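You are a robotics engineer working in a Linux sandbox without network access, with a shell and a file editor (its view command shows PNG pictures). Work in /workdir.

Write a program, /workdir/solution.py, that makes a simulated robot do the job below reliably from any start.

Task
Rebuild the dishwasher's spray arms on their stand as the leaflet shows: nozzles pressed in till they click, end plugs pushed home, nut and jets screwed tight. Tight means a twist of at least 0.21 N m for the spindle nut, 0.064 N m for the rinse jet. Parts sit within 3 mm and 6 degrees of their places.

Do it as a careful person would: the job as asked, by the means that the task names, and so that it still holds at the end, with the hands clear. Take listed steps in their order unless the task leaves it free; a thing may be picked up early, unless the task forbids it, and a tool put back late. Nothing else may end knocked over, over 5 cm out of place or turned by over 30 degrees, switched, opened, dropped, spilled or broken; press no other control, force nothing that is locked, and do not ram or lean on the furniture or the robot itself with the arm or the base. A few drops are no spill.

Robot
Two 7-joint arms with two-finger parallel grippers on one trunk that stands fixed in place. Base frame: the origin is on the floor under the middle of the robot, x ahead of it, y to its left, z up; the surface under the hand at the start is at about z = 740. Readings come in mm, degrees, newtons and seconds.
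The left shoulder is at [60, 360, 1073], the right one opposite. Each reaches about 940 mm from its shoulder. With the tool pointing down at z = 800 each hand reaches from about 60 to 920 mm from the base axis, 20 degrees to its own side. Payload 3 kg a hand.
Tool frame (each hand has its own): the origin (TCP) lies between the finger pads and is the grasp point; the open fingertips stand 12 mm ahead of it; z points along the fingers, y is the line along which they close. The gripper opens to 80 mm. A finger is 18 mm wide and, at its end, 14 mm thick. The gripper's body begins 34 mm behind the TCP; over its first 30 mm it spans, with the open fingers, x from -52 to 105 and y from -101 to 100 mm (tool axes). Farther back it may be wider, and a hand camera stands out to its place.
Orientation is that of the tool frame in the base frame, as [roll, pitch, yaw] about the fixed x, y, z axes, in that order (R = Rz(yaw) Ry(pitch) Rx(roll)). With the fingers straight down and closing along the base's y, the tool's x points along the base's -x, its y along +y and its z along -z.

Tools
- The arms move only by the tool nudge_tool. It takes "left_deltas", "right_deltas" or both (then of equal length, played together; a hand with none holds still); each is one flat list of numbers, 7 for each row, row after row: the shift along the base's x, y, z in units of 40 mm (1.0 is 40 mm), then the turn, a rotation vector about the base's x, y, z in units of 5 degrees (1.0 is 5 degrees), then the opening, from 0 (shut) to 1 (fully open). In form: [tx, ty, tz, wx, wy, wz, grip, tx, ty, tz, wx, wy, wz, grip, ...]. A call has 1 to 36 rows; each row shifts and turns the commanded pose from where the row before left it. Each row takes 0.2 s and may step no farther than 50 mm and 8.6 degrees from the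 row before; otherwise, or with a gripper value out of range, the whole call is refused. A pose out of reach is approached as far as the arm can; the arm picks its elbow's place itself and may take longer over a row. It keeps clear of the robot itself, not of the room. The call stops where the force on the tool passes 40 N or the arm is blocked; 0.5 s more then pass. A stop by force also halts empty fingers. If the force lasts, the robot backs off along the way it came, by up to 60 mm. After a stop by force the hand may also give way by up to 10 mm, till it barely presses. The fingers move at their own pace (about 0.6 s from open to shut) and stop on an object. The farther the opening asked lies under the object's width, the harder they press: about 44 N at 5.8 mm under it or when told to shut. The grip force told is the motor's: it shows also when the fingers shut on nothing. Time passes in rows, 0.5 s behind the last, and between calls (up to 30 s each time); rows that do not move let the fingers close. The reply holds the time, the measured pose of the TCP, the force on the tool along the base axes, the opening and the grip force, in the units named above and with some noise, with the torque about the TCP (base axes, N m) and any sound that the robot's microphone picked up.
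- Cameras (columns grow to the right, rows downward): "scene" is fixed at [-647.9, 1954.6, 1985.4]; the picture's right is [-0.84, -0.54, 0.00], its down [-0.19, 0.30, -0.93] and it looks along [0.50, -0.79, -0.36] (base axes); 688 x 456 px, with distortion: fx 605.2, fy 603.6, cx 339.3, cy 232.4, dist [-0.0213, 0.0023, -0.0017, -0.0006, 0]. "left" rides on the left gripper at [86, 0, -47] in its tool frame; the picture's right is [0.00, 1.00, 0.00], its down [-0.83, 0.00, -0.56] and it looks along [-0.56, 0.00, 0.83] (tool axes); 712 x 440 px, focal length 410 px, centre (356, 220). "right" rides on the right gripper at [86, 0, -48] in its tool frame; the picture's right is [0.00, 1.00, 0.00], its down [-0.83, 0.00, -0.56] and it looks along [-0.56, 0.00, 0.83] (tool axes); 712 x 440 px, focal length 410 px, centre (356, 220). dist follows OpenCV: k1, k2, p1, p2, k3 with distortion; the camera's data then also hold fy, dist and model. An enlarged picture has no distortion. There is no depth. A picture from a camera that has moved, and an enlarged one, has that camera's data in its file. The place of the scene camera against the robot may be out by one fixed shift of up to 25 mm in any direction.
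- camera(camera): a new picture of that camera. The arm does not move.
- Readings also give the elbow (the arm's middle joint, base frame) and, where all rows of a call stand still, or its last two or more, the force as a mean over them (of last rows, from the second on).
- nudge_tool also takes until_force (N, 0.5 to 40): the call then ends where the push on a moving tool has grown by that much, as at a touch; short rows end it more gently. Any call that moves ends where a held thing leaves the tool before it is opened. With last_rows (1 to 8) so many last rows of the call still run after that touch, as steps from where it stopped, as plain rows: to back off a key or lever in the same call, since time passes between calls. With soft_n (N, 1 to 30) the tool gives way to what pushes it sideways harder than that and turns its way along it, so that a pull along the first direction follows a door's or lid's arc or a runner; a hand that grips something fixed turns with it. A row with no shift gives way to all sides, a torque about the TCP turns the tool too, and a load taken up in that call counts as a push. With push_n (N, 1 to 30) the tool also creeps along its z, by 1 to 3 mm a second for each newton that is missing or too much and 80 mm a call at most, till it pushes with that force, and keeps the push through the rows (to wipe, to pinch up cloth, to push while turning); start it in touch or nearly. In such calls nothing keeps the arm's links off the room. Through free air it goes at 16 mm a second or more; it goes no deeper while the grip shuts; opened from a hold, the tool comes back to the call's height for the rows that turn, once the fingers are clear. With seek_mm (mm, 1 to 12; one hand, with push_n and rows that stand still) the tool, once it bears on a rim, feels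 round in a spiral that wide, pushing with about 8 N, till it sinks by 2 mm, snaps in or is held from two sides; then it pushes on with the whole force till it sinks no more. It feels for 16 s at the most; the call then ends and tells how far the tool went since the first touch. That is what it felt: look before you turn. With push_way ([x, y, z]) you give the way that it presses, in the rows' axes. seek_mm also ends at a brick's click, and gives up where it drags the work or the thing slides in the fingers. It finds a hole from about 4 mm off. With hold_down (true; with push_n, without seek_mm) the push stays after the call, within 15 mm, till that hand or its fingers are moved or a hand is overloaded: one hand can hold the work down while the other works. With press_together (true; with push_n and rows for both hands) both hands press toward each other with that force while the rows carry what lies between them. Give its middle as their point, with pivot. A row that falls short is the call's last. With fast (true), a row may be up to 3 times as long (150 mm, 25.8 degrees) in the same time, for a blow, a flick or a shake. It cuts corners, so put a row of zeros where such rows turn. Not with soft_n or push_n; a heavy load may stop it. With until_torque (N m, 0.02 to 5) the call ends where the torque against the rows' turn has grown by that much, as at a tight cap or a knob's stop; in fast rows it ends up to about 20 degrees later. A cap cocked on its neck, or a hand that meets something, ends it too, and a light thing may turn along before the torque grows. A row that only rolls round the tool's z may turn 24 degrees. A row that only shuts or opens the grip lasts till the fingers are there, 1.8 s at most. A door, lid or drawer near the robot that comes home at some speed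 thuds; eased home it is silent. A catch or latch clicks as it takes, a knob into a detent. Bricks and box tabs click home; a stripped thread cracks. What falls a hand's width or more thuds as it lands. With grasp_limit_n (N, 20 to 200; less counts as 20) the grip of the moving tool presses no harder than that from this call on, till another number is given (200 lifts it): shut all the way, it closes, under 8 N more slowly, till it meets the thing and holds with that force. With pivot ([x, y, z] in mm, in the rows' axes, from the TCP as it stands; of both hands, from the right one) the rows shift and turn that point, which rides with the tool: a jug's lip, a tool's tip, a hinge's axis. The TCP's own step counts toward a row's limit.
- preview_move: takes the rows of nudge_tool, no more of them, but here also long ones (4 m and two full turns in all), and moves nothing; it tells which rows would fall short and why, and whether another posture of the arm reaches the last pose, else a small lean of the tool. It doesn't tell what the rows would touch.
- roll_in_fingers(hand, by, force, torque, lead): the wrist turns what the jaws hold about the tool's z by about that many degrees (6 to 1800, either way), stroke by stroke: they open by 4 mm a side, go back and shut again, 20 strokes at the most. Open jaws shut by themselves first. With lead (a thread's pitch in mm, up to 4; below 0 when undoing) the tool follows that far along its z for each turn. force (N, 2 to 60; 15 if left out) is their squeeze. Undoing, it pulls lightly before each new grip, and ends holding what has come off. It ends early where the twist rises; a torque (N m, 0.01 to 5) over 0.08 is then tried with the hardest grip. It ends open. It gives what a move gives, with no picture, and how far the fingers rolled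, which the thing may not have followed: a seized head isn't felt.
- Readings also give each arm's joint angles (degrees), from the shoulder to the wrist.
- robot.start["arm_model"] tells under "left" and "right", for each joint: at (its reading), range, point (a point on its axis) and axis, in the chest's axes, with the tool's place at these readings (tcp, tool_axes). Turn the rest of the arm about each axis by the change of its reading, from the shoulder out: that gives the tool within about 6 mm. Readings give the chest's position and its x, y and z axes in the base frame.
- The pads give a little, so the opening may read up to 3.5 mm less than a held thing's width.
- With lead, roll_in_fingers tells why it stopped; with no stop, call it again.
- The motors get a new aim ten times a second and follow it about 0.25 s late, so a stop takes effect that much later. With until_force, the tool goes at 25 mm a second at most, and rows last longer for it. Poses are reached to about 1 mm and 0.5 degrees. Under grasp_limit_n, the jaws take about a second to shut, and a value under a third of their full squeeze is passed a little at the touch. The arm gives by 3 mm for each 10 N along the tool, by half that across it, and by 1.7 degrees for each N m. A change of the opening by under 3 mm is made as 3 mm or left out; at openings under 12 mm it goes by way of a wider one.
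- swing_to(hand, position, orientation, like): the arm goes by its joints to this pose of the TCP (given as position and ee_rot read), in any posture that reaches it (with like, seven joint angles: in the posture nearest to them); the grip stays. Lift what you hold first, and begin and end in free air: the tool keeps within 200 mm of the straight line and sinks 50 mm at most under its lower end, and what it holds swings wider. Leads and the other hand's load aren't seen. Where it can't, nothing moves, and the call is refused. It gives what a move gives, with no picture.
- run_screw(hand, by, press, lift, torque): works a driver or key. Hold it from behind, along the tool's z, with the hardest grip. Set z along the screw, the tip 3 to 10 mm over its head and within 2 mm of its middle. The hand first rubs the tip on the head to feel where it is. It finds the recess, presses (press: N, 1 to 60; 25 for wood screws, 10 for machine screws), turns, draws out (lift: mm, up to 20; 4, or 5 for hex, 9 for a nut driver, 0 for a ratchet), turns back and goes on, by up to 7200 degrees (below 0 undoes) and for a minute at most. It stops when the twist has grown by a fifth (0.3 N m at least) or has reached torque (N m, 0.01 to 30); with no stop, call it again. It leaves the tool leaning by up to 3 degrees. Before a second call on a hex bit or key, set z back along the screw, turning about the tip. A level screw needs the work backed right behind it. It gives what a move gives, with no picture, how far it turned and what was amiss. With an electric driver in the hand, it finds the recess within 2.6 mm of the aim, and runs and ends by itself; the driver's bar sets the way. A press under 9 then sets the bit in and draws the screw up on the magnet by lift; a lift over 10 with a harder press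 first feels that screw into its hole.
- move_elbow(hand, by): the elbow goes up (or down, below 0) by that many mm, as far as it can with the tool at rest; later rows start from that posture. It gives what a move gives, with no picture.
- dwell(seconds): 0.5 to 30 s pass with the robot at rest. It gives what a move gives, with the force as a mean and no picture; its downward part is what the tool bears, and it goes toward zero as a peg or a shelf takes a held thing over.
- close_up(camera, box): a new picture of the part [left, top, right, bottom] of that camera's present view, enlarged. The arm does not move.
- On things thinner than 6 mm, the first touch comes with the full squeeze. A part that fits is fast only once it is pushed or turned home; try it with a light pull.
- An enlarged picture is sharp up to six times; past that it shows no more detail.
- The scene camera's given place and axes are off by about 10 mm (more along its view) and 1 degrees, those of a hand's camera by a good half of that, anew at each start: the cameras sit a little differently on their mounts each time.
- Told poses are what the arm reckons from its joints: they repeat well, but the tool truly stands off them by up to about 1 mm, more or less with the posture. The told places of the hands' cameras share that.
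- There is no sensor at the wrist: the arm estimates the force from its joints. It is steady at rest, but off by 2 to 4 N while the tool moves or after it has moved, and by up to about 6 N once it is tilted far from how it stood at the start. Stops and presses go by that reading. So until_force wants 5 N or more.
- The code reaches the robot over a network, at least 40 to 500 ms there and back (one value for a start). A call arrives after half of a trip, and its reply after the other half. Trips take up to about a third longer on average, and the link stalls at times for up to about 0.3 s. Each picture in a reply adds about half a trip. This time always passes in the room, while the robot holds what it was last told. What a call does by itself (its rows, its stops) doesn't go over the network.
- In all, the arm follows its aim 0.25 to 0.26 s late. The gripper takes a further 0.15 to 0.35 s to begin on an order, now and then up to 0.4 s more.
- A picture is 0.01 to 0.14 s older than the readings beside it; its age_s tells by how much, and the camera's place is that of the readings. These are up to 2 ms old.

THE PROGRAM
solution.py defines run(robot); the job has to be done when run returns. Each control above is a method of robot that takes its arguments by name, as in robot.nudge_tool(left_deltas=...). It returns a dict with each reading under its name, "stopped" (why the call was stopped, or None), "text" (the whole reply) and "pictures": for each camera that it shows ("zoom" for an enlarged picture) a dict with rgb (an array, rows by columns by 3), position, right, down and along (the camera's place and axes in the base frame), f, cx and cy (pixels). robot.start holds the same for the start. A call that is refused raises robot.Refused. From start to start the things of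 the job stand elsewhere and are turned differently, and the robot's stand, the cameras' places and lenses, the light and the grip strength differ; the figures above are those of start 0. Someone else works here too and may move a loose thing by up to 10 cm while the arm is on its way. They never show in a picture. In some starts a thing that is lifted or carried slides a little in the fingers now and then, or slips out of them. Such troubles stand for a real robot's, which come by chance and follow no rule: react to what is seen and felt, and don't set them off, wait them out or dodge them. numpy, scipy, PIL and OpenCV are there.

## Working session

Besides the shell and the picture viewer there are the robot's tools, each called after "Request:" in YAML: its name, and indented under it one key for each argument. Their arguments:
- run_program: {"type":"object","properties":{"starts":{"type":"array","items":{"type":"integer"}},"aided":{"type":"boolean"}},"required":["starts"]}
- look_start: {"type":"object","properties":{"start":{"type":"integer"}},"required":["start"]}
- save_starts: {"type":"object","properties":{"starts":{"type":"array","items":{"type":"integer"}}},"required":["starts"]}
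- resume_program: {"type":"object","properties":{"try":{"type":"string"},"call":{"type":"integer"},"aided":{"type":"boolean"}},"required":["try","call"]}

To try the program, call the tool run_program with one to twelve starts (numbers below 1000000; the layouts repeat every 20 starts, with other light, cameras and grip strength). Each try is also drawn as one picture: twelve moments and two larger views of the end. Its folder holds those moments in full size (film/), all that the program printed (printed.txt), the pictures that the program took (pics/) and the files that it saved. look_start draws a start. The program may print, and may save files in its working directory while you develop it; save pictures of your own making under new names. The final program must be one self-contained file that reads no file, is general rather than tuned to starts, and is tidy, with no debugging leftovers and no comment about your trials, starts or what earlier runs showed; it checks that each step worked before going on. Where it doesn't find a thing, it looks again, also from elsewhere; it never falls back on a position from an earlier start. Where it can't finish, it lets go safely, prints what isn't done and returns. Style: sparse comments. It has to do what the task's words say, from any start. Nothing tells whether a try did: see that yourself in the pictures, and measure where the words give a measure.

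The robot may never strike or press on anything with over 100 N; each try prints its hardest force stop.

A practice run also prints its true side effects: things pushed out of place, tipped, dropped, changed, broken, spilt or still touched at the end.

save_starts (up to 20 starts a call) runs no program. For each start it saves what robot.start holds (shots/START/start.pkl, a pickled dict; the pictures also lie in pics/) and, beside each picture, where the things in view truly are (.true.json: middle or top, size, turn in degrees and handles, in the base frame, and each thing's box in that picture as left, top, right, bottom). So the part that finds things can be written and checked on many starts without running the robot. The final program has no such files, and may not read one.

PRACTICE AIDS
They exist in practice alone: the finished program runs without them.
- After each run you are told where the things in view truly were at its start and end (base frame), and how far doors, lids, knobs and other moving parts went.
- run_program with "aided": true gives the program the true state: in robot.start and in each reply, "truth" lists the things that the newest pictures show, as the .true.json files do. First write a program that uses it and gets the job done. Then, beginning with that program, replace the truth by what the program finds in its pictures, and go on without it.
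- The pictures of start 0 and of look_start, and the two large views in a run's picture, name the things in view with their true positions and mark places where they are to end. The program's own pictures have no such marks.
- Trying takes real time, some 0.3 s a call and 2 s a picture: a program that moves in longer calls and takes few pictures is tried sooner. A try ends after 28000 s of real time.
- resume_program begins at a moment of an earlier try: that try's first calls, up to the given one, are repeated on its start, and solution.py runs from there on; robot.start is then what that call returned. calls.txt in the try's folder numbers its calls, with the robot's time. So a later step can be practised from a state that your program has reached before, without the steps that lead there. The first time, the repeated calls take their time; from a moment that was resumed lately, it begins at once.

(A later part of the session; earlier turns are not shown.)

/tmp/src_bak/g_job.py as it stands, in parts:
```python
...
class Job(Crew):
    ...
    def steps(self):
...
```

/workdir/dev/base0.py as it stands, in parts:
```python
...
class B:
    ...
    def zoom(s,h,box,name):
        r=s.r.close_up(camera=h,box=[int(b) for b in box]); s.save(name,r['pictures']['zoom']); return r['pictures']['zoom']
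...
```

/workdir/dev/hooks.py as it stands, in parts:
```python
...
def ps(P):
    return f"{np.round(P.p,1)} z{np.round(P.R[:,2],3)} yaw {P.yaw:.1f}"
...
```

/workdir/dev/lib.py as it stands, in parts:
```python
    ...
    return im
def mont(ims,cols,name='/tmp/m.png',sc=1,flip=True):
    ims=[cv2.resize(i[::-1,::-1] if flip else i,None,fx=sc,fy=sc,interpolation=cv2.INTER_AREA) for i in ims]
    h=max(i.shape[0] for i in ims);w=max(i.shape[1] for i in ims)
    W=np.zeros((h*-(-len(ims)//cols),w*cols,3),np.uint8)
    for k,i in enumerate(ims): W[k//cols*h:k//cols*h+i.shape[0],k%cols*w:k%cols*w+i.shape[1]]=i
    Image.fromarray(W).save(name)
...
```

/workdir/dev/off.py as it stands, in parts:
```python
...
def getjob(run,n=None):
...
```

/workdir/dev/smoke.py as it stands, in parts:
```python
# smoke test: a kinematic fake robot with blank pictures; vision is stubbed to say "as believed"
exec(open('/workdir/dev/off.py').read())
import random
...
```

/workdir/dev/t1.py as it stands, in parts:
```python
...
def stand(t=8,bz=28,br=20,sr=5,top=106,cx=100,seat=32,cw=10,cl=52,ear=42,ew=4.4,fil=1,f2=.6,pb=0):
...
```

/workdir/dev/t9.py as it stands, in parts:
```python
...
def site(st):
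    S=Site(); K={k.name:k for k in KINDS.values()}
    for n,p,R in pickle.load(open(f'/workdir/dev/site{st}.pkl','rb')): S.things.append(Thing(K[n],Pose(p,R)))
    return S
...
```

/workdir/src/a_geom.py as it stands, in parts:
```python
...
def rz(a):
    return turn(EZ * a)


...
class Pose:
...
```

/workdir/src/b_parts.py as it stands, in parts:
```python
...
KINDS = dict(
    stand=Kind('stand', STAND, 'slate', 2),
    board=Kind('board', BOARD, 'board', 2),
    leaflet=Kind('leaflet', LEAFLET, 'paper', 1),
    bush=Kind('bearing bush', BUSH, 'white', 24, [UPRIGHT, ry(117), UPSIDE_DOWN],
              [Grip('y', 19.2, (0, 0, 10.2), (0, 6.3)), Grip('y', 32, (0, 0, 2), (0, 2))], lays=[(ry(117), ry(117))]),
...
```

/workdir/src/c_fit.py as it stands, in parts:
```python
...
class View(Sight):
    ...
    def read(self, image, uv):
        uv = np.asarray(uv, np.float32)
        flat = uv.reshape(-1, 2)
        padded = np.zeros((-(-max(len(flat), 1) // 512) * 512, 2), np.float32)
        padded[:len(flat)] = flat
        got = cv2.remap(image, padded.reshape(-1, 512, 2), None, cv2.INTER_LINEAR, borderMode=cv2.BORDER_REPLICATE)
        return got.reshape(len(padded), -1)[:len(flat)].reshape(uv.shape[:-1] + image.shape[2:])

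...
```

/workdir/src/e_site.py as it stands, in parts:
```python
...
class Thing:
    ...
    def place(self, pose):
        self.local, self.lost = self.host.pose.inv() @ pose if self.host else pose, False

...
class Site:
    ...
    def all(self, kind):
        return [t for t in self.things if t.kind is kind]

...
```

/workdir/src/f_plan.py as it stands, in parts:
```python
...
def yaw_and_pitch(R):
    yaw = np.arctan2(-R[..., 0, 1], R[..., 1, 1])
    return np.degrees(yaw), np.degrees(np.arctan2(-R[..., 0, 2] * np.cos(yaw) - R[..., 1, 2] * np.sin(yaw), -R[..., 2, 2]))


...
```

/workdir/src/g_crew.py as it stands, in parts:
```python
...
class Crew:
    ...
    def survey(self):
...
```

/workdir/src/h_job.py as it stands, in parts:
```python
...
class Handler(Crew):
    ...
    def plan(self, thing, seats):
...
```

Request:
run_program:
  starts: [77,78,79,80,81,82,83,84,85,86,87,88]

```text
start 77: the program ran to its end; ended at 1578 s after 769 calls; force stops 0; side effects: none; picture: runs/042_start77/film.png
truly, at the start (base frame, mm): spray arm stand middle [583.0, -65.0, 793.0], turned -21.0 degrees; bearing bush middle [473.0, -360.0, 769.0], turned -92.0 degrees; steel wash arm middle [567.0, 373.0, 774.0], turned -8.0 degrees; square coupling middle [476.0, -427.0, 775.0], turned -92.0 degrees; steel rinse arm middle [584.0, -496.0, 768.0], turned -92.0 degrees; thrust ring middle [538.0, -362.0, 764.0], turned -92.0 degrees; arm end plug middle [611.0, 252.0, 775.0], turned -102.0 degrees; arm end plug middle [679.0, 242.0, 775.0], turned -102.0 degrees; spindle nut middle [626.0, -425.0, 768.0], turned -92.0 degrees; blue wash nozzle middle [527.0, 175.0, 748.0], turned -124.0 degrees; blue wash nozzle middle [375.0, 224.0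, 748.0], turned -164.0 degrees; blue wash nozzle middle [552.0, 420.0, 748.0], turned -124.0 degrees; blue wash nozzle middle [550.0, 244.0, 763.0], turned -98.0 degrees; red wash nozzle middle [495.0, 122.0, 748.0], turned -106.0 degrees; red wash nozzle middle [441.0, 259.0, 763.0], turned 123.0 degrees; rinse jet middle [708.0, -367.0, 765.0], turned -92.0 degrees
truly, at the end (base frame, mm): spray arm stand middle [583.0, -64.0, 793.0], turned -22.0 degrees; steel wash arm middle [583.0, -64.0, 788.0], turned -22.0 degrees; square coupling middle [583.0, -64.0, 807.0], turned -22.0 degrees; steel rinse arm middle [583.0, -64.0, 820.0], turned -22.0 degrees; thrust ring middle [583.0, -65.0, 832.0], turned -98.0 degrees; arm end plug middle [718.0, -118.0, 782.0], turned -24.0 degrees; arm end plug middle [448.0, -11.0, 782.0], turned 158.0 degrees; spindle nut middle [583.0, -64.0, 844.0], turned -118.0 degrees; blue wash nozzle middle [659.0, -95.0, 795.0], turned -69.0 degrees; blue wash nozzle middle [507.0, -34.0, 795.0], turned -138.0 degrees; blue wash nozzle middle [539.0, -47.0, 795.0], turned -106.0 degrees; red wash nozzle middle [475.0, -21.0, 795.0], turned -50.0 degrees; red wash nozzle middle [691.0, -107.0, 795.0], turned 117.0 degrees; rinse jet middle [618.0, 21.0, 829.0], turned -52.0 degrees; rinse jet middle [549.0, -150.0, 829.0], turned -112.0 degrees
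The spray arms are rebuilt.

start 78: the program ran to its end; ended at 1570 s after 715 calls; force stops 0; side effects: none; picture: runs/042_start78/film.png
truly, at the start (base frame, mm): spray arm stand middle [552.0, -31.0, 793.0], turned -107.0 degrees; bearing bush middle [423.0, -362.0, 769.0], turned -83.0 degrees; steel wash arm middle [564.0, 357.0, 774.0], turned -13.0 degrees; square coupling middle [436.0, -428.0, 775.0], turned -83.0 degrees; steel rinse arm middle [554.0, -480.0, 768.0], turned -83.0 degrees; thrust ring middle [487.0, -354.0, 764.0], turned -83.0 degrees; arm end plug middle [597.0, 232.0, 775.0], turned -106.0 degrees; arm end plug middle [663.0, 217.0, 775.0], turned -106.0 degrees; spindle nut middle [584.0, -402.0, 768.0], turned -83.0 degrees; blue wash nozzle middle [441.0, 313.0, 763.0], turned -103.0 degrees; blue wash nozzle middle [495.0, 301.0, 763.0], turned -103.0 degrees; blue wash nozzle middle [481.0, 242.0, 763.0], turned -103.0 degrees; blue wash nozzle middle [535.0, 230.0, 763.0], turned -103.0 degrees; red wash nozzle middle [379.0, 304.0, 748.0], turned 2.0 degrees; red wash nozzle middle [548.0, 289.0, 763.0], turned -103.0 degrees; rinse jet middle [656.0, -332.0, 765.0], turned -83.0 degrees
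truly, at the end (base frame, mm): spray arm stand middle [552.0, -31.0, 793.0], turned -107.0 degrees; steel wash arm middle [553.0, -31.0, 788.0], turned -107.0 degrees; square coupling middle [553.0, -31.0, 807.0], turned -17.0 degrees; steel rinse arm middle [553.0, -31.0, 820.0], turned -107.0 degrees; thrust ring middle [552.0, -31.0, 832.0], turned -85.0 degrees; arm end plug middle [595.0, 108.0, 782.0], turned 72.0 degrees; arm end plug middle [511.0, -170.0, 782.0], turned -107.0 degrees; spindle nut middle [552.0, -31.0, 844.0], turned -104.0 degrees; blue wash nozzle middle [529.0, -109.0, 795.0], turned -122.0 degrees; blue wash nozzle middle [539.0, -77.0, 795.0], turned 165.0 degrees; blue wash nozzle middle [577.0, 48.0, 795.0], turned -105.0 degrees; blue wash nozzle middle [567.0, 15.0, 795.0], turned -105.0 degrees; red wash nozzle middle [587.0, 80.0, 796.0], turned -95.0 degrees; red wash nozzle middle [519.0, -142.0, 795.0], turned -106.0 degrees; rinse jet middle [465.0, -4.0, 829.0], turned -78.0 degrees; rinse jet middle [641.0, -59.0, 829.0], turned -77.0 degrees
Trying again: the end plug did not go on.
The spray arms are rebuilt.

start 79: the program ran to its end; ended at 832 s after 500 calls; force stops 0; side effects: none; picture: runs/042_start79/film.png
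truly, at the start (base frame, mm): spray arm stand middle [487.0, -52.0, 793.0], turned 17.0 degrees; bearing bush middle [402.0, -374.0, 769.0], turned -100.0 degrees; steel wash arm middle [495.0, 275.0, 774.0], turned 0.0 degrees; square coupling middle [395.0, -441.0, 775.0], turned -100.0 degrees; steel rinse arm middle [492.0, -525.0, 768.0], turned -100.0 degrees; thrust ring middle [466.0, -386.0, 764.0], turned -100.0 degrees; arm end plug middle [555.0, 161.0, 775.0], turned -94.0 degrees; arm end plug middle [623.0, 161.0, 775.0], turned -94.0 degrees; spindle nut middle [544.0, -460.0, 768.0], turned -100.0 degrees; blue wash nozzle middle [328.0, 140.0, 748.0], turned 145.0 degrees; blue wash nozzle middle [523.0, 326.0, 748.0], turned -110.0 degrees; blue wash nozzle middle [482.0, 54.0, 748.0], turned 76.0 degrees; blue wash nozzle middle [495.0, 145.0, 763.0], turned -90.0 degrees; red wash nozzle middle [338.0, 77.0, 748.0], turned -58.0 degrees; red wash nozzle middle [428.0, 318.0, 748.0], turned 91.0 degrees; rinse jet middle [633.0, -415.0, 765.0], turned -100.0 degrees
truly, at the end (base frame, mm): spray arm stand middle [487.0, -52.0, 793.0], turned 17.0 degrees; bearing bush middle [473.0, -224.0, 751.0], turned 130.0 degrees; steel wash arm middle [495.0, 275.0, 774.0], turned 0.0 degrees; square coupling middle [395.0, -441.0, 775.0], turned -100.0 degrees; steel rinse arm middle [492.0, -525.0, 768.0], turned -100.0 degrees; thrust ring middle [466.0, -386.0, 764.0], turned -100.0 degrees; arm end plug middle [555.0, 161.0, 775.0], turned -94.0 degrees; arm end plug middle [623.0, 161.0, 775.0], turned -94.0 degrees; spindle nut middle [544.0, -460.0, 768.0], turned -100.0 degrees; blue wash nozzle middle [328.0, 140.0, 748.0], turned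 145.0 degrees; blue wash nozzle middle [523.0, 326.0, 748.0], turned -110.0 degrees; blue wash nozzle middle [482.0, 54.0, 748.0], turned 76.0 degrees; blue wash nozzle middle [495.0, 145.0, 763.0], turned -90.0 degrees; red wash nozzle middle [338.0, 77.0, 748.0], turned -58.0 degrees; red wash nozzle middle [428.0, 318.0, 748.0], turned 91.0 degrees; rinse jet middle [633.0, -415.0, 765.0], turned -100.0 degrees
Trying again: the right arm did not get through (stopped in row 15 (right hand): the held thing left the tool; the commanded pose is now the measured one).
Stopped: could not fit the bearing bush.
Not done: bearing bush, wash arm, blue nozzle, blue nozzle, blue nozzle, blue nozzle, red nozzle, red nozzle, end plug, end plug, square coupling, rinse arm, thrust ring, spindle nut, rinse jet, rinse jet

start 80: the program ran to its end; ended at 1606 s after 692 calls; force stops 0; side effects: none; picture: runs/042_start80/film.png
truly, at the start (base frame, mm): spray arm stand middle [547.0, -85.0, 793.0], turned -95.0 degrees; bearing bush middle [470.0, -304.0, 769.0], turned -97.0 degrees; steel wash arm middle [595.0, 325.0, 774.0], turned 0.0 degrees; square coupling middle [467.0, -371.0, 775.0], turned -97.0 degrees; steel rinse arm middle [569.0, -449.0, 768.0], turned -97.0 degrees; thrust ring middle [534.0, -312.0, 764.0], turned -97.0 degrees; arm end plug middle [655.0, 211.0, 775.0], turned -94.0 degrees; arm end plug middle [723.0, 211.0, 775.0], turned -94.0 degrees; spindle nut middle [617.0, -381.0, 768.0], turned -97.0 degrees; blue wash nozzle middle [426.0, 216.0, 748.0], turned 171.0 degrees; blue wash nozzle middle [595.0, 195.0, 763.0], turned -90.0 degrees; red wash nozzle middle [661.0, 383.0, 748.0], turned 127.0 degrees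; rinse jet middle [703.0, -331.0, 765.0], turned -97.0 degrees; rinse jet middle [696.0, -391.0, 765.0], turned -97.0 degrees; grey nozzle board middle [595.0, 250.0, 750.0], turned -90.0 degrees; grey draining board middle [577.0, -372.0, 750.0], turned -97.0 degrees
truly, at the end (base frame, mm): spray arm stand middle [547.0, -85.0, 793.0], turned -95.0 degrees; steel wash arm middle [547.0, -85.0, 788.0], turned -95.0 degrees; steel rinse arm middle [547.0, -86.0, 820.0], turned -95.0 degrees; arm end plug middle [534.0, -230.0, 782.0], turned -94.0 degrees; arm end plug middle [559.0, 59.0, 782.0], turned 85.0 degrees; spindle nut middle [547.0, -85.0, 844.0], turned -120.0 degrees; blue wash nozzle middle [539.0, -167.0, 796.0], turned -36.0 degrees; blue wash nozzle middle [554.0, -4.0, 795.0], turned 159.0 degrees; blue wash nozzle middle [551.0, -37.0, 795.0], turned -80.0 degrees; red wash nozzle middle [537.0, -201.0, 795.0], turned -110.0 degrees; red wash nozzle middle [557.0, 30.0, 795.0], turned 164.0 degrees
The spray arms are rebuilt.

start 81: the program ran to its end; ended at 1638 s after 698 calls; force stops 0; side effects: none; picture: runs/042_start81/film.png
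truly, at the start (base frame, mm): spray arm stand middle [583.0, -46.0, 793.0], turned -38.0 degrees; bearing bush middle [472.0, -246.0, 769.0], turned -99.0 degrees; steel wash arm middle [564.0, 352.0, 774.0], turned 17.0 degrees; square coupling middle [467.0, -313.0, 775.0], turned -99.0 degrees; steel rinse arm middle [566.0, -395.0, 768.0], turned -99.0 degrees; thrust ring middle [536.0, -256.0, 764.0], turned -99.0 degrees; arm end plug middle [655.0, 260.0, 775.0], turned -76.0 degrees; arm end plug middle [720.0, 281.0, 775.0], turned -76.0 degrees; spindle nut middle [616.0, -329.0, 768.0], turned -99.0 degrees; blue wash nozzle middle [456.0, 144.0, 748.0], turned -80.0 degrees; blue wash nozzle middle [533.0, 268.0, 763.0], turned -73.0 degrees; blue wash nozzle middle [550.0, 211.0, 763.0], turned -73.0 degrees; blue wash nozzle middle [423.0, 237.0, 748.0], turned -11.0 degrees; red wash nozzle middle [498.0, 195.0, 763.0], turned -73.0 degrees; red wash nozzle middle [585.0, 285.0, 763.0], turned -73.0 degrees; rinse jet middle [704.0, -282.0, 765.0], turned -99.0 degrees
truly, at the end (base frame, mm): spray arm stand middle [582.0, -46.0, 793.0], turned -39.0 degrees; steel wash arm middle [582.0, -46.0, 788.0], turned -39.0 degrees; square coupling middle [582.0, -46.0, 807.0], turned -39.0 degrees; steel rinse arm middle [582.0, -46.0, 820.0], turned -40.0 degrees; thrust ring middle [582.0, -47.0, 832.0], turned -94.0 degrees; arm end plug middle [470.0, 45.0, 782.0], turned 142.0 degrees; arm end plug middle [695.0, -136.0, 782.0], turned -38.0 degrees; spindle nut middle [582.0, -46.0, 844.0], turned -113.0 degrees; blue wash nozzle middle [646.0, -97.0, 795.0], turned -36.0 degrees; blue wash nozzle middle [620.0, -76.0, 795.0], turned -97.0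 degrees; blue wash nozzle middle [545.0, -15.0, 795.0], turned -66.0 degrees; blue wash nozzle middle [518.0, 6.0, 795.0], turned 36.0 degrees; red wash nozzle middle [673.0, -118.0, 795.0], turned -67.0 degrees; red wash nozzle middle [492.0, 27.0, 795.0], turned -67.0 degrees; rinse jet middle [523.0, -117.0, 829.0], turned -69.0 degrees; rinse jet middle [640.0, 25.0, 829.0], turned -129.0 degrees
Trying again: the left arm did not get through (stopped in row 12 (left hand): the held thing left the tool; the commanded pose is now the measured one).
The spray arms are rebuilt.

start 82: the program ran to its end; ended at 1563 s after 731 calls; force stops 0; side effects: none; picture: runs/042_start82/film.png
truly, at the start (base frame, mm): spray arm stand middle [674.0, -88.0, 793.0], turned 174.0 degrees; bearing bush middle [506.0, -348.0, 769.0], turned -73.0 degrees; steel wash arm middle [682.0, 374.0, 774.0], turned -5.0 degrees; square coupling middle [530.0, -411.0, 775.0], turned -73.0 degrees; steel rinse arm middle [655.0, -442.0, 768.0], turned -73.0 degrees; thrust ring middle [568.0, -329.0, 764.0], turned -73.0 degrees; arm end plug middle [731.0, 255.0, 775.0], turned -99.0 degrees; arm end plug middle [799.0, 249.0, 775.0], turned -99.0 degrees; spindle nut middle [671.0, -360.0, 768.0], turned -73.0 degrees; blue wash nozzle middle [473.0, 195.0, 748.0], turned -34.0 degrees; blue wash nozzle middle [500.0, 165.0, 748.0], turned 176.0 degrees; blue wash nozzle middle [561.0, 255.0, 763.0], turned 164.0 degrees; blue wash nozzle middle [670.0, 245.0, 763.0], turned -95.0 degrees; red wash nozzle middle [547.0, 122.0, 748.0], turned -167.0 degrees; red wash nozzle middle [676.0, 304.0, 763.0], turned -95.0 degrees; rinse jet middle [730.0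, -279.0, 765.0], turned -73.0 degrees
truly, at the end (base frame, mm): spray arm stand middle [673.0, -88.0, 793.0], turned 174.0 degrees; steel wash arm middle [673.0, -88.0, 788.0], turned -6.0 degrees; steel rinse arm middle [674.0, -87.0, 820.0], turned -7.0 degrees; arm end plug middle [529.0, -72.0, 782.0], turned 175.0 degrees; arm end plug middle [818.0, -104.0, 782.0], turned -6.0 degrees; spindle nut middle [673.0, -88.0, 844.0], turned -93.0 degrees; blue wash nozzle middle [755.0, -97.0, 796.0], turned 95.0 degrees; blue wash nozzle middle [592.0, -79.0, 795.0], turned 67.0 degrees; blue wash nozzle middle [721.0, -93.0, 795.0], turned -81.0 degrees; blue wash nozzle middle [626.0, -83.0, 795.0], turned -133.0 degrees; red wash nozzle middle [558.0, -75.0, 795.0], turned 38.0 degrees; red wash nozzle middle [789.0, -101.0, 795.0], turned 18.0 degrees
The spray arms are rebuilt.

start 83: the program ran to its end; ended at 1816 s after 795 calls; force stops 0; side effects: none; picture: runs/042_start83/film.png
truly, at the start (base frame, mm): spray arm stand middle [484.0, 77.0, 793.0], turned 81.0 degrees; bearing bush middle [418.0, -165.0, 769.0], turned -99.0 degrees; steel wash arm middle [530.0, 418.0, 774.0], turned 1.0 degrees; square coupling middle [412.0, -232.0, 775.0], turned -99.0 degrees; steel rinse arm middle [510.0, -315.0, 768.0], turned -99.0 degrees; thrust ring middle [482.0, -176.0, 764.0], turned -99.0 degrees; arm end plug middle [591.0, 305.0, 775.0], turned -93.0 degrees; arm end plug middle [659.0, 306.0, 775.0], turned -93.0 degrees; spindle nut middle [562.0, -250.0, 768.0], turned -99.0 degrees; blue wash nozzle middle [421.0, 347.0, 763.0], turned -89.0 degrees; blue wash nozzle middle [518.0, 477.0, 748.0], turned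 -22.0 degrees; blue wash nozzle middle [476.0, 288.0, 763.0], turned -89.0 degrees; blue wash nozzle middle [531.0, 288.0, 763.0], turned -89.0 degrees; red wash nozzle middle [421.0, 287.0, 763.0], turned -89.0 degrees; red wash nozzle middle [362.0, 345.0, 748.0], turned -132.0 degrees; rinse jet middle [650.0, -204.0, 765.0], turned -99.0 degrees
truly, at the end (base frame, mm): spray arm stand middle [484.0, 77.0, 793.0], turned 81.0 degrees; steel wash arm middle [484.0, 77.0, 788.0], turned -99.0 degrees; square coupling middle [484.0, 77.0, 807.0], turned -99.0 degrees; steel rinse arm middle [484.0, 78.0, 820.0], turned -99.0 degrees; thrust ring middle [484.0, 77.0, 832.0], turned -93.0 degrees; arm end plug middle [507.0, 220.0, 782.0], turned 81.0 degrees; arm end plug middle [461.0, -65.0, 782.0], turned -99.0 degrees; spindle nut middle [484.0, 77.0, 844.0], turned -112.0 degrees; blue wash nozzle middle [497.0, 158.0, 795.0], turned -84.0 degrees; blue wash nozzle middle [492.0, 125.0, 795.0], turned 170.0 degrees; blue wash nozzle middle [477.0, 30.0, 795.0], turned -39.0 degrees; blue wash nozzle middle [471.0, -4.0, 795.0], turned -84.0 degrees; red wash nozzle middle [466.0, -37.0, 795.0], turned -24.0 degrees; red wash nozzle middle [503.0, 192.0, 795.0], turned 51.0 degrees; rinse jet middle [393.0, 93.0, 829.0], turned -69.0 degrees; rinse jet middle [575.0, 63.0, 829.0], turned -69.0 degrees
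Trying again: the left arm did not get through (stopped in row 14 (left hand): the held thing left the tool; the commanded pose is now the measured one).
Trying again: the red nozzle missed its hole.
The spray arms are rebuilt.

start 84: the program ran to its end; ended at 1666 s after 789 calls; force stops 0; side effects: none; picture: runs/042_start84/film.png
truly, at the start (base frame, mm): spray arm stand middle [635.0, 44.0, 793.0], turned 10.0 degrees; bearing bush middle [487.0, -214.0, 769.0], turned -99.0 degrees; steel wash arm middle [583.0, 375.0, 774.0], turned 0.0 degrees; square coupling middle [482.0, -281.0, 775.0], turned -99.0 degrees; steel rinse arm middle [581.0, -363.0, 768.0], turned -99.0 degrees; thrust ring middle [552.0, -224.0, 764.0], turned -99.0 degrees; arm end plug middle [643.0, 261.0, 775.0], turned -93.0 degrees; arm end plug middle [711.0, 262.0, 775.0], turned -93.0 degrees; spindle nut middle [631.0, -297.0, 768.0], turned -99.0 degrees; blue wash nozzle middle [473.0, 305.0, 763.0], turned -90.0 degrees; blue wash nozzle middle [499.0, 168.0, 748.0], turned -43.0 degrees; blue wash nozzle middle [528.0, 245.0, 763.0], turned -90.0 degrees; blue wash nozzle middle [543.0, 424.0, 748.0], turned 59.0 degrees; red wash nozzle middle [414.0, 234.0, 748.0], turned -142.0 degrees; red wash nozzle middle [583.0, 305.0, 763.0], turned -90.0 degrees; rinse jet middle [720.0, -250.0, 765.0], turned -99.0 degrees
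truly, at the end (base frame, mm): spray arm stand middle [633.0, 44.0, 793.0], turned 10.0 degrees; bearing bush middle [633.0, 44.0, 779.0], turned -102.0 degrees; steel wash arm middle [634.0, 45.0, 788.0], turned 10.0 degrees; square coupling middle [634.0, 44.0, 807.0], turned -80.0 degrees; steel rinse arm middle [634.0, 44.0, 820.0], turned 9.0 degrees; thrust ring middle [633.0, 44.0, 832.0], turned -105.0 degrees; arm end plug middle [777.0, 70.0, 782.0], turned 10.0 degrees; arm end plug middle [491.0, 19.0, 782.0], turned -170.0 degrees; spindle nut middle [633.0, 44.0, 844.0], turned -122.0 degrees; blue wash nozzle middle [681.0, 53.0, 795.0], turned -80.0 degrees; blue wash nozzle middle [714.0, 59.0, 796.0], turned 114.0 degrees; blue wash nozzle middle [553.0, 30.0, 795.0], turned -77.0 degrees; blue wash nozzle middle [586.0, 36.0, 795.0], turned 145.0 degrees; red wash nozzle middle [519.0, 24.0, 795.0], turned -6.0 degrees; red wash nozzle middle [748.0, 65.0, 795.0], turned -95.0 degrees; rinse jet middle [649.0, -47.0, 829.0], turned -79.0 degrees
Trying again: the left arm did not get through (stopped in row 6 (left hand): the held thing left the tool; the commanded pose is now the measured one).
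The spray arms are rebuilt.

start 85: the program ran to its end; ended at 1466 s after 710 calls; force stops 0; side effects: none; picture: runs/042_start85/film.png
truly, at the start (base frame, mm): spray arm stand middle [685.0, -92.0, 793.0], turned -111.0 degrees; bearing bush middle [541.0, -321.0, 769.0], turned -99.0 degrees; steel wash arm middle [656.0, 302.0, 774.0], turned -3.0 degrees; square coupling middle [535.0, -388.0, 775.0], turned -99.0 degrees; steel rinse arm middle [634.0, -470.0, 768.0], turned -99.0 degrees; thrust ring middle [605.0, -331.0, 764.0], turned -99.0 degrees; arm end plug middle [711.0, 186.0, 775.0], turned -96.0 degrees; arm end plug middle [779.0, 183.0, 775.0], turned -96.0 degrees; spindle nut middle [685.0, -404.0, 768.0], turned -99.0 degrees; blue wash nozzle middle [543.0, 238.0, 763.0], turned -93.0 degrees; blue wash nozzle middle [598.0, 235.0, 763.0], turned -93.0 degrees; blue wash nozzle middle [505.0, 110.0, 748.0], turned 146.0 degrees; blue wash nozzle middle [650.0, 173.0, 763.0], turned -93.0 degrees; red wash nozzle middle [475.0, 227.0, 748.0], turned 75.0 degrees; red wash nozzle middle [620.0, 376.0, 748.0], turned 27.0 degrees; rinse jet middle [773.0, -358.0, 765.0], turned -99.0 degrees
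truly, at the end (base frame, mm): spray arm stand middle [685.0, -92.0, 793.0], turned -111.0 degrees; bearing bush middle [685.0, -92.0, 779.0], turned -121.0 degrees; steel wash arm middle [685.0, -92.0, 788.0], turned -112.0 degrees; steel rinse arm middle [685.0, -93.0, 820.0], turned -112.0 degrees; thrust ring middle [684.0, -92.0, 832.0], turned -105.0 degrees; arm end plug middle [738.0, 43.0, 782.0], turned 68.0 degrees; arm end plug middle [632.0, -226.0, 782.0], turned -111.0 degrees; spindle nut middle [685.0, -92.0, 844.0], turned -119.0 degrees; blue wash nozzle middle [702.0, -47.0, 795.0], turned -70.0 degrees; blue wash nozzle middle [655.0, -168.0, 795.0], turned -84.0 degrees; blue wash nozzle middle [715.0, -15.0, 795.0], turned 98.0 degrees; blue wash nozzle middle [667.0, -136.0, 795.0], turned -99.0 degrees; red wash nozzle middle [727.0, 16.0, 795.0], turned 49.0 degrees; red wash nozzle middle [642.0, -200.0, 795.0], turned 119.0 degrees; rinse jet middle [771.0, -126.0, 829.0], turned -82.0 degrees; rinse jet middle [600.0, -59.0, 829.0], turned -79.0 degrees
The spray arms are rebuilt.

start 86: the program ran to its end; ended at 1529 s after 706 calls; force stops 0; side effects: none; picture: runs/042_start86/film.png
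truly, at the start (base frame, mm): spray arm stand middle [595.0, -25.0, 793.0], turned 9.0 degrees; bearing bush middle [460.0, -265.0, 769.0], turned -84.0 degrees; steel wash arm middle [577.0, 450.0, 774.0], turned -3.0 degrees; square coupling middle [472.0, -331.0, 775.0], turned -84.0 degrees; steel rinse arm middle [588.0, -386.0, 768.0], turned -84.0 degrees; thrust ring middle [525.0, -259.0, 764.0], turned -84.0 degrees; arm end plug middle [631.0, 333.0, 775.0], turned -96.0 degrees; arm end plug middle [699.0, 330.0, 775.0], turned -96.0 degrees; spindle nut middle [621.0, -309.0, 768.0], turned -84.0 degrees; blue wash nozzle middle [464.0, 386.0, 763.0], turned -93.0 degrees; blue wash nozzle middle [519.0, 383.0, 763.0], turned -93.0 degrees; blue wash nozzle middle [516.0, 323.0, 763.0], turned -93.0 degrees; blue wash nozzle middle [571.0, 320.0, 763.0], turned -93.0 degrees; red wash nozzle middle [461.0, 326.0, 763.0], turned -93.0 degrees; red wash nozzle middle [402.0, 362.0, 748.0], turned 37.0 degrees; rinse jet middle [694.0, -241.0, 765.0], turned -84.0 degrees
truly, at the end (base frame, mm): spray arm stand middle [564.0, -73.0, 793.0], turned 8.0 degrees; steel wash arm middle [565.0, -73.0, 788.0], turned 9.0 degrees; square coupling middle [564.0, -73.0, 807.0], turned -82.0 degrees; steel rinse arm middle [564.0, -73.0, 820.0], turned 8.0 degrees; arm end plug middle [708.0, -51.0, 782.0], turned 9.0 degrees; arm end plug middle [422.0, -95.0, 782.0], turned -171.0 degrees; spindle nut middle [564.0, -73.0, 844.0], turned -113.0 degrees; blue wash nozzle middle [612.0, -66.0, 795.0], turned -84.0 degrees; blue wash nozzle middle [646.0, -61.0, 795.0], turned -99.0 degrees; blue wash nozzle middle [484.0, -85.0, 795.0], turned -98.0 degrees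; blue wash nozzle middle [517.0, -80.0, 795.0], turned -143.0 degrees; red wash nozzle middle [450.0, -90.0, 795.0], turned -53.0 degrees; red wash nozzle middle [679.0, -56.0, 796.0], turned 51.0 degrees; rinse jet middle [551.0, 18.0, 829.0], turned -80.0 degrees; rinse jet middle [577.0, -165.0, 829.0], turned -80.0 degrees
The spray arms are rebuilt.

start 87: the program ran to its end; ended at 1559 s after 717 calls; force stops 0; side effects: none; picture: runs/042_start87/film.png
truly, at the start (base frame, mm): spray arm stand middle [582.0, -94.0, 793.0], turned -13.0 degrees; bearing bush middle [498.0, -260.0, 769.0], turned -88.0 degrees; steel wash arm middle [595.0, 375.0, 774.0], turned 0.0 degrees; square coupling middle [506.0, -327.0, 775.0], turned -88.0 degrees; steel rinse arm middle [618.0, -389.0, 768.0], turned -88.0 degrees; thrust ring middle [563.0, -258.0, 764.0], turned -88.0 degrees; arm end plug middle [655.0, 261.0, 775.0], turned -94.0 degrees; arm end plug middle [723.0, 261.0, 775.0], turned -94.0 degrees; spindle nut middle [655.0, -315.0, 768.0], turned -88.0 degrees; blue wash nozzle middle [425.0, 312.0, 748.0], turned -60.0 degrees; blue wash nozzle middle [600.0, 172.0, 748.0], turned 50.0 degrees; blue wash nozzle middle [540.0, 245.0, 763.0], turned -90.0 degrees; blue wash nozzle middle [595.0, 245.0, 763.0], turned -90.0 degrees; red wash nozzle middle [500.0, 177.0, 748.0], turned -70.0 degrees; red wash nozzle middle [595.0, 305.0, 763.0], turned -90.0 degrees; rinse jet middle [733.0, -252.0, 765.0], turned -88.0 degrees
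truly, at the end (base frame, mm): spray arm stand middle [581.0, -94.0, 793.0], turned -13.0 degrees; bearing bush middle [582.0, -95.0, 779.0], turned -125.0 degrees; steel wash arm middle [581.0, -94.0, 788.0], turned -13.0 degrees; steel rinse arm middle [582.0, -95.0, 820.0], turned -13.0 degrees; arm end plug middle [440.0, -60.0, 782.0], turned 166.0 degrees; arm end plug middle [722.0, -128.0, 782.0], turned -14.0 degrees; spindle nut middle [581.0, -94.0, 844.0], turned -103.0 degrees; blue wash nozzle middle [628.0, -106.0, 795.0], turned 28.0 degrees; blue wash nozzle middle [502.0, -75.0, 796.0], turned -104.0 degrees; blue wash nozzle middle [661.0, -113.0, 795.0], turned -89.0 degrees; blue wash nozzle middle [535.0, -83.0, 795.0], turned -149.0 degrees; red wash nozzle middle [468.0, -67.0, 795.0], turned 19.0 degrees; red wash nozzle middle [694.0, -121.0, 795.0], turned 17.0 degrees; rinse jet middle [603.0, -5.0, 829.0], turned -99.0 degrees; rinse jet middle [560.0, -184.0, 829.0], turned -101.0 degrees
The spray arms are rebuilt.

start 88: the program ran to its end; ended at 1611 s after 760 calls; force stops 0; side effects: none; picture: runs/042_start88/film.png
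truly, at the start (base frame, mm): spray arm stand middle [626.0, 66.0, 793.0], turned -165.0 degrees; bearing bush middle [504.0, -250.0, 769.0], turned -73.0 degrees; steel wash arm middle [645.0, 475.0, 774.0], turned 0.0 degrees; square coupling middle [529.0, -313.0, 775.0], turned -73.0 degrees; steel rinse arm middle [653.0, -343.0, 768.0], turned -73.0 degrees; thrust ring middle [566.0, -231.0, 764.0], turned -73.0 degrees; arm end plug middle [705.0, 361.0, 775.0], turned -94.0 degrees; arm end plug middle [773.0, 361.0, 775.0], turned -94.0 degrees; spindle nut middle [670.0, -261.0, 768.0], turned -73.0 degrees; blue wash nozzle middle [472.0, 344.0, 748.0], turned -80.0 degrees; blue wash nozzle middle [467.0, 368.0, 748.0], turned 151.0 degrees; blue wash nozzle middle [561.0, 527.0, 748.0], turned -84.0 degrees; blue wash nozzle middle [683.0, 280.0, 748.0], turned -14.0 degrees; red wash nozzle middle [514.0, 279.0, 748.0], turned -89.0 degrees; red wash nozzle middle [645.0, 405.0, 763.0], turned -90.0 degrees; rinse jet middle [728.0, -180.0, 765.0], turned -73.0 degrees
truly, at the end (base frame, mm): spray arm stand middle [625.0, 66.0, 793.0], turned -165.0 degrees; steel wash arm middle [625.0, 66.0, 788.0], turned 14.0 degrees; square coupling middle [625.0, 66.0, 807.0], turned -75.0 degrees; steel rinse arm middle [625.0, 66.0, 820.0], turned 15.0 degrees; arm end plug middle [766.0, 102.0, 782.0], turned 14.0 degrees; arm end plug middle [485.0, 30.0, 782.0], turned -166.0 degrees; spindle nut middle [625.0, 66.0, 844.0], turned -96.0 degrees; blue wash nozzle middle [705.0, 86.0, 795.0], turned -88.0 degrees; blue wash nozzle middle [546.0, 45.0, 796.0], turned -175.0 degrees; blue wash nozzle middle [579.0, 54.0, 795.0], turned -133.0 degrees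; blue wash nozzle middle [672.0, 78.0, 795.0], turned 54.0 degrees; red wash nozzle middle [738.0, 95.0, 795.0], turned -172.0 degrees; red wash nozzle middle [513.0, 37.0, 795.0], turned -105.0 degrees; rinse jet middle [649.0, -23.0, 829.0], turned -74.0 degrees; rinse jet middle [601.0, 155.0, 829.0], turned -75.0 degrees
The spray arms are rebuilt.
```

```bash
cd /workdir; cp solution.py /tmp/solution_042.py; ls runs/042_start79 runs/042_start79/pics | head -20; ls runs/042_start79/pics | wc -l; sed -n 50,125p runs/042_start79/calls.txt | cut -c1-130
```

```text
runs/042_start79:
calls.txt
film
film.png
pics
printed.txt
solution.py

runs/042_start79/pics:
000_left.json
000_left.png
000_right.json
000_right.png
000_scene.json
000_scene.png
006_right.json
006_right.png
009_right.json
009_right.png
011_right.json
142
50 125.2 s nudge_tool
51 127.2 s nudge_tool
52 128.5 s nudge_tool
53 129.7 s nudge_tool
54 131.0 s nudge_tool
55 132.4 s nudge_tool
56 133.6 s nudge_tool
57 137.3 s nudge_tool
58 138.4 s nudge_tool
59 141.2 s nudge_tool
60 142.8 s nudge_tool
61 143.0 s camera
62 146.2 s nudge_tool
63 146.4 s camera
64 161.7 s nudge_tool
65 164.3 s swing_to
66 164.7 s preview_move
67 164.8 s preview_move
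68 170.6 s nudge_tool
69 170.7 s camera
70 171.2 s close_up
71 173.1 s nudge_tool
72 174.3 s nudge_tool
73 175.6 s nudge_tool
74 176.8 s nudge_tool
75 178.9 s nudge_tool
76 180.1 s nudge_tool
77 181.3 s nudge_tool
78 182.6 s nudge_tool
79 184.0 s nudge_tool
80 185.2 s nudge_tool
81 188.0 s nudge_tool
82 189.2 s nudge_tool
83 192.3 s nudge_tool
84 193.5 s nudge_tool
85 195.0 s nudge_tool
86 196.4 s nudge_tool
87 200.2 s preview_move
88 200.3 s preview_move
89 202.3 s nudge_tool
90 202.4 s camera
91 202.8 s close_up
92 204.7 s nudge_tool
93 206.5 s nudge_tool
94 207.7 s nudge_tool
95 209.0 s nudge_tool
96 210.2 s nudge_tool
97 211.5 s nudge_tool
98 212.9 s nudge_tool
99 214.1 s nudge_tool
100 216.5 s nudge_tool
101 217.7 s nudge_tool
102 220.8 s nudge_tool
103 222.0 s nudge_tool
104 223.4 s nudge_tool
105 224.8 s nudge_tool
106 230.7 s preview_move
107 230.8 s preview_move
108 232.8 s nudge_tool
109 233.0 s camera
110 233.3 s close_up
111 235.2 s nudge_tool
112 236.4 s nudge_tool
113 238.3 s nudge_tool
114 239.5 s nudge_tool
115 240.7 s nudge_tool
116 242.0 s nudge_tool
117 243.2 s nudge_tool
118 245.1 s nudge_tool
119 246.4 s nudge_tool
120 248.7 s nudge_tool
121 249.9 s nudge_tool
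122 252.8 s nudge_tool
123 254.0 s nudge_tool
124 255.2 s nudge_tool
125 256.7 s nudge_tool
```

View /workdir/runs/042_start79/film.png

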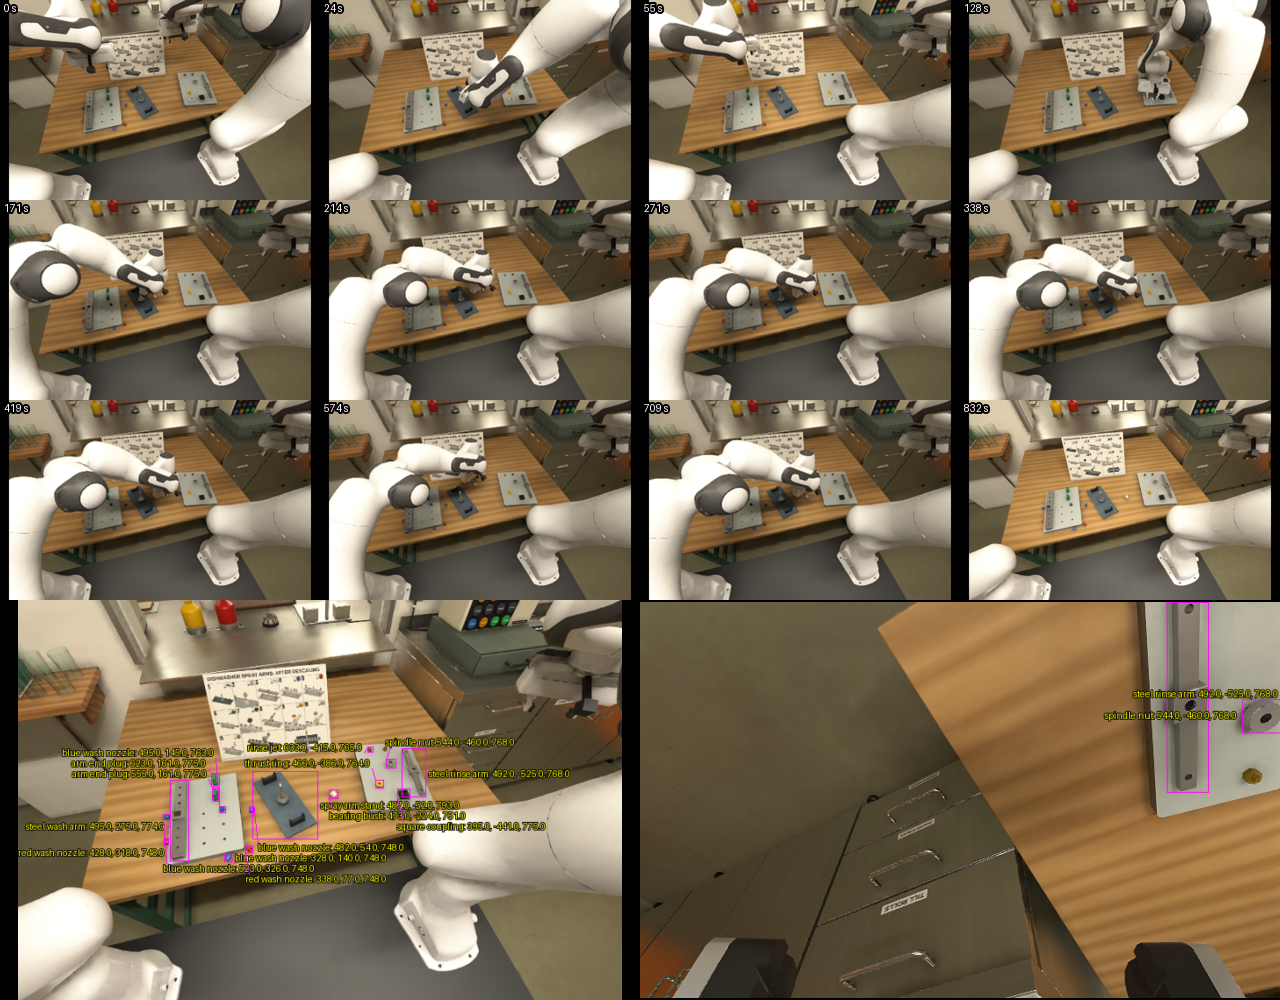

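```bash
cd /workdir; cat dev/off.py; ls -d runs/*start{19,39,59}; ls runs/042_start79/pics | grep png | tr '\n' ' '; cat runs/042_start79/pics/069_left.json
```

```text
os_=__import__('os'); os_.environ['OFFLINE']='1'
exec(open('/workdir/dev/lib.py').read()); exec(open('/workdir/dev/hooks.py').read())
class Fake:
    Refused=ValueError
    def __init__(s,st): s.start=pickle.load(open(f'/workdir/shots/{st%20}/start.pkl','rb'))
def getjob(run,n=None):
    fs=sorted(glob.glob(f'/workdir/runs/{run}/s0*.pkl')+glob.glob(f'/workdir/runs/{run}/s1*.pkl'))
    f=[f for f in fs if n is None or int(os.path.basename(f)[1:5])<=n][-1]
    job=Job(Fake(int(run.split('start')[1].split('_')[0])))
    d=pickle.load(open(f,'rb'))
    if d['things'][1][0]=='leaflet':
        T=d['things']; T[1:4]=[T[2],T[3],T[1]]
        if T[3][1] and (T[3][1][0][0]<750): T[3]=('leaflet',(vec(T[0][1][0][0]+320,0,740),np.eye(3)),None,False)
    restore(job,d)
    for a in job.arms: a.pose=a.aim
    return job
def open_seats(job,key):
    return [s for g in job.steps for s in g if s.kind is KINDS[key] and not s.part]
runs/026_start19
runs/027_start19
runs/028_start19
runs/032_start19
runs/035_start39
runs/039_start59
000_left.png 000_right.png 000_scene.png 006_right.png 009_right.png 011_right.png 014_right.png 016_right.png 019_right.png 021_right.png 024_right.png 026_right.png 032_left.png 034_left.png 037_left.png 039_left.png 041_left.png 044_left.png 046_left.png 049_left.png 051_left.png 060_right.png 061_zoom.png 076_right.png 079_right.png 087_left.png 088_zoom.png 110_left.png 112_zoom.png 132_left.png 133_zoom.png 154_left.png 155_zoom.png 176_left.png 177_zoom.png 197_left.png 198_zoom.png 219_left.png 220_zoom.png 237_left.png 238_zoom.png 254_left.png 255_zoom.png 274_left.png 275_zoom.png 295_left.png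 296_zoom.png 312_left.png 313_zoom.png 336_left.png 337_zoom.png 353_left.png 354_zoom.png 372_left.png 373_zoom.png 389_left.png 390_zoom.png 412_left.png 413_zoom.png 430_left.png 431_zoom.png 447_left.png 448_zoom.png 467_left.png 468_zoom.png 487_left.png 488_zoom.png 505_left.png 506_zoom.png 525_left.png 526_zoom.png cat: runs/042_start79/pics/069_left.json: No such file or directory
```

```bash
cd /workdir; cat > /tmp/t.py <<'EOF'
exec(open('/workdir/dev/off.py').read())
import json
P='/workdir/runs/042_start79/pics/'
fs=sorted(glob.glob(P+'*zoom.png'))[1:19]
ims=[cv2.resize(cv2.imread(f),(356,220)) for f in fs]
for f,im in zip(fs,ims):
    j=json.load(open(f.replace('zoom.png','zoom.json'))); 
    cv2.putText(im,os.path.basename(f)[:3],(5,20),0,.6,(0,0,255),2)
print(j)
cv2.imwrite('/tmp/m.png',np.vstack([np.hstack(ims[i:i+6][:6]) for i in (0,6,12)])[:, :, :])
n=int(os.path.basename(glob.glob('/workdir/runs/035_start39/s0*survey.pkl')[0])[1:5]); job=getjob('035_start39',n)
b=job.site.all(KINDS['bush'])[0]; seats=job.steps[0]
print(ps(job.stand.pose))
for yaw in range(0,360,45):
    b.place(Pose((473,-224,740),rz(yaw))@b.kind.rests[1])
    for k in range(3):
        p=job.planner.plan(b,seats)
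        print(yaw,k,p.arm.side,round(p.cost,1),'final' if p.seat else 'RELAY',np.round(yaw_and_pitch((p.start@p.grasp).R)),np.round(yaw_and_pitch((p.goal@p.grasp).R)),p.width,p.lands and ps(p.lands),flush=True)
        if p.seat: break
        b.place(p.lands)
EOF
python3 /tmp/t.py
```

```text
{'position': [407.6, -262.1, 855.8], 'right': [-0.5004, 0.8657, 0.005], 'down': [0.7405, 0.425, 0.5206], 'along': [0.4486, 0.2643, -0.8537], 'f': 803.7, 'cx': 317.8, 'cy': 147.4, 'age_s': 0.036}
[486.9 -52.  740. ] z[-0.  0.  1.] yaw 17.1
0 0 right 78.7 RELAY [-0.  4.] [-30.   4.] 32.0 [ 610. -175.  756.] z[ 0.77 -0.45 -0.45] yaw 150.0
0 1 right 75.9 RELAY [-30.   4.] [-0.  4.] 32.0 [ 485. -220.  756.] z[ 0.89  0.   -0.45] yaw 180.0
0 2 right 78.7 RELAY [-0.  4.] [-30.   4.] 32.0 [ 610. -175.  756.] z[ 0.77 -0.45 -0.45] yaw 150.0
45 0 right 78.9 RELAY [45.  4.] [-30.   4.] 32.0 [ 610. -175.  756.] z[ 0.77 -0.45 -0.45] yaw 150.0
45 1 right 75.9 RELAY [-30.   4.] [-0.  4.] 32.0 [ 485. -220.  756.] z[ 0.89  0.   -0.45] yaw 180.0
45 2 right 78.7 RELAY [-0.  4.] [-30.   4.] 32.0 [ 610. -175.  756.] z[ 0.77 -0.45 -0.45] yaw 150.0
90 0 right 79.3 RELAY [90. 12.] [-30.  12.] 32.0 [ 610. -175.  756.] z[ 0.77 -0.45 -0.45] yaw 150.0
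90 1 right 75.9 RELAY [-30.   4.] [-0.  4.] 32.0 [ 485. -220.  756.] z[ 0.89  0.   -0.45] yaw 180.0
90 2 right 78.7 RELAY [-0.  4.] [-30.   4.] 32.0 [ 610. -175.  756.] z[ 0.77 -0.45 -0.45] yaw 150.0
135 0 right 79.1 RELAY [-45.  18.] [-30.  18.] 32.0 [ 610. -175.  756.] z[-0.77  0.45 -0.45] yaw -30.0
135 1 right 76.0 RELAY [-30.  10.] [-0. 10.] 32.0 [ 485. -220.  756.] z[-0.89  0.   -0.45] yaw -0.0
135 2 right 78.9 RELAY [-0. 10.] [-30.  10.] 32.0 [ 610. -175.  756.] z[-0.77  0.45 -0.45] yaw -30.0
180 0 right 78.9 RELAY [-0. 10.] [-30.  10.] 32.0 [ 610. -175.  756.] z[-0.77  0.45 -0.45] yaw -30.0
180 1 right 76.0 RELAY [-30.  10.] [-0. 10.] 32.0 [ 485. -220.  756.] z[-0.89  0.   -0.45] yaw -0.0
180 2 right 78.9 RELAY [-0. 10.] [-30.  10.] 32.0 [ 610. -175.  756.] z[-0.77  0.45 -0.45] yaw -30.0
225 0 right 79.1 RELAY [45. 10.] [-30.  10.] 32.0 [ 610. -175.  756.] z[-0.77  0.45 -0.45] yaw -30.0
225 1 right 76.0 RELAY [-30.  10.] [-0. 10.] 32.0 [ 485. -220.  756.] z[-0.89  0.   -0.45] yaw -0.0
225 2 right 78.9 RELAY [-0. 10.] [-30.  10.] 32.0 [ 610. -175.  756.] z[-0.77  0.45 -0.45] yaw -30.0
270 0 left 79.4 RELAY [-90.  -3.] [30. -3.] 32.0 [ 610. -175.  756.] z[ 0.77  0.45 -0.45] yaw -150.0
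270 1 right 76.1 RELAY [30.  4.] [-0.  4.] 32.0 [ 485. -220.  756.] z[ 0.89  0.   -0.45] yaw 180.0
270 2 right 78.7 RELAY [-0.  4.] [-30.   4.] 32.0 [ 610. -175.  756.] z[ 0.77 -0.45 -0.45] yaw 150.0
315 0 right 78.8 RELAY [-45.  12.] [-30.  12.] 32.0 [ 610. -175.  756.] z[ 0.77 -0.45 -0.45] yaw 150.0
315 1 right 75.9 RELAY [-30.   4.] [-0.  4.] 32.0 [ 485. -220.  756.] z[ 0.89  0.   -0.45] yaw 180.0
315 2 right 78.7 RELAY [-0.  4.] [-30.   4.] 32.0 [ 610. -175.  756.] z[ 0.77 -0.45 -0.45] yaw 150.0
```

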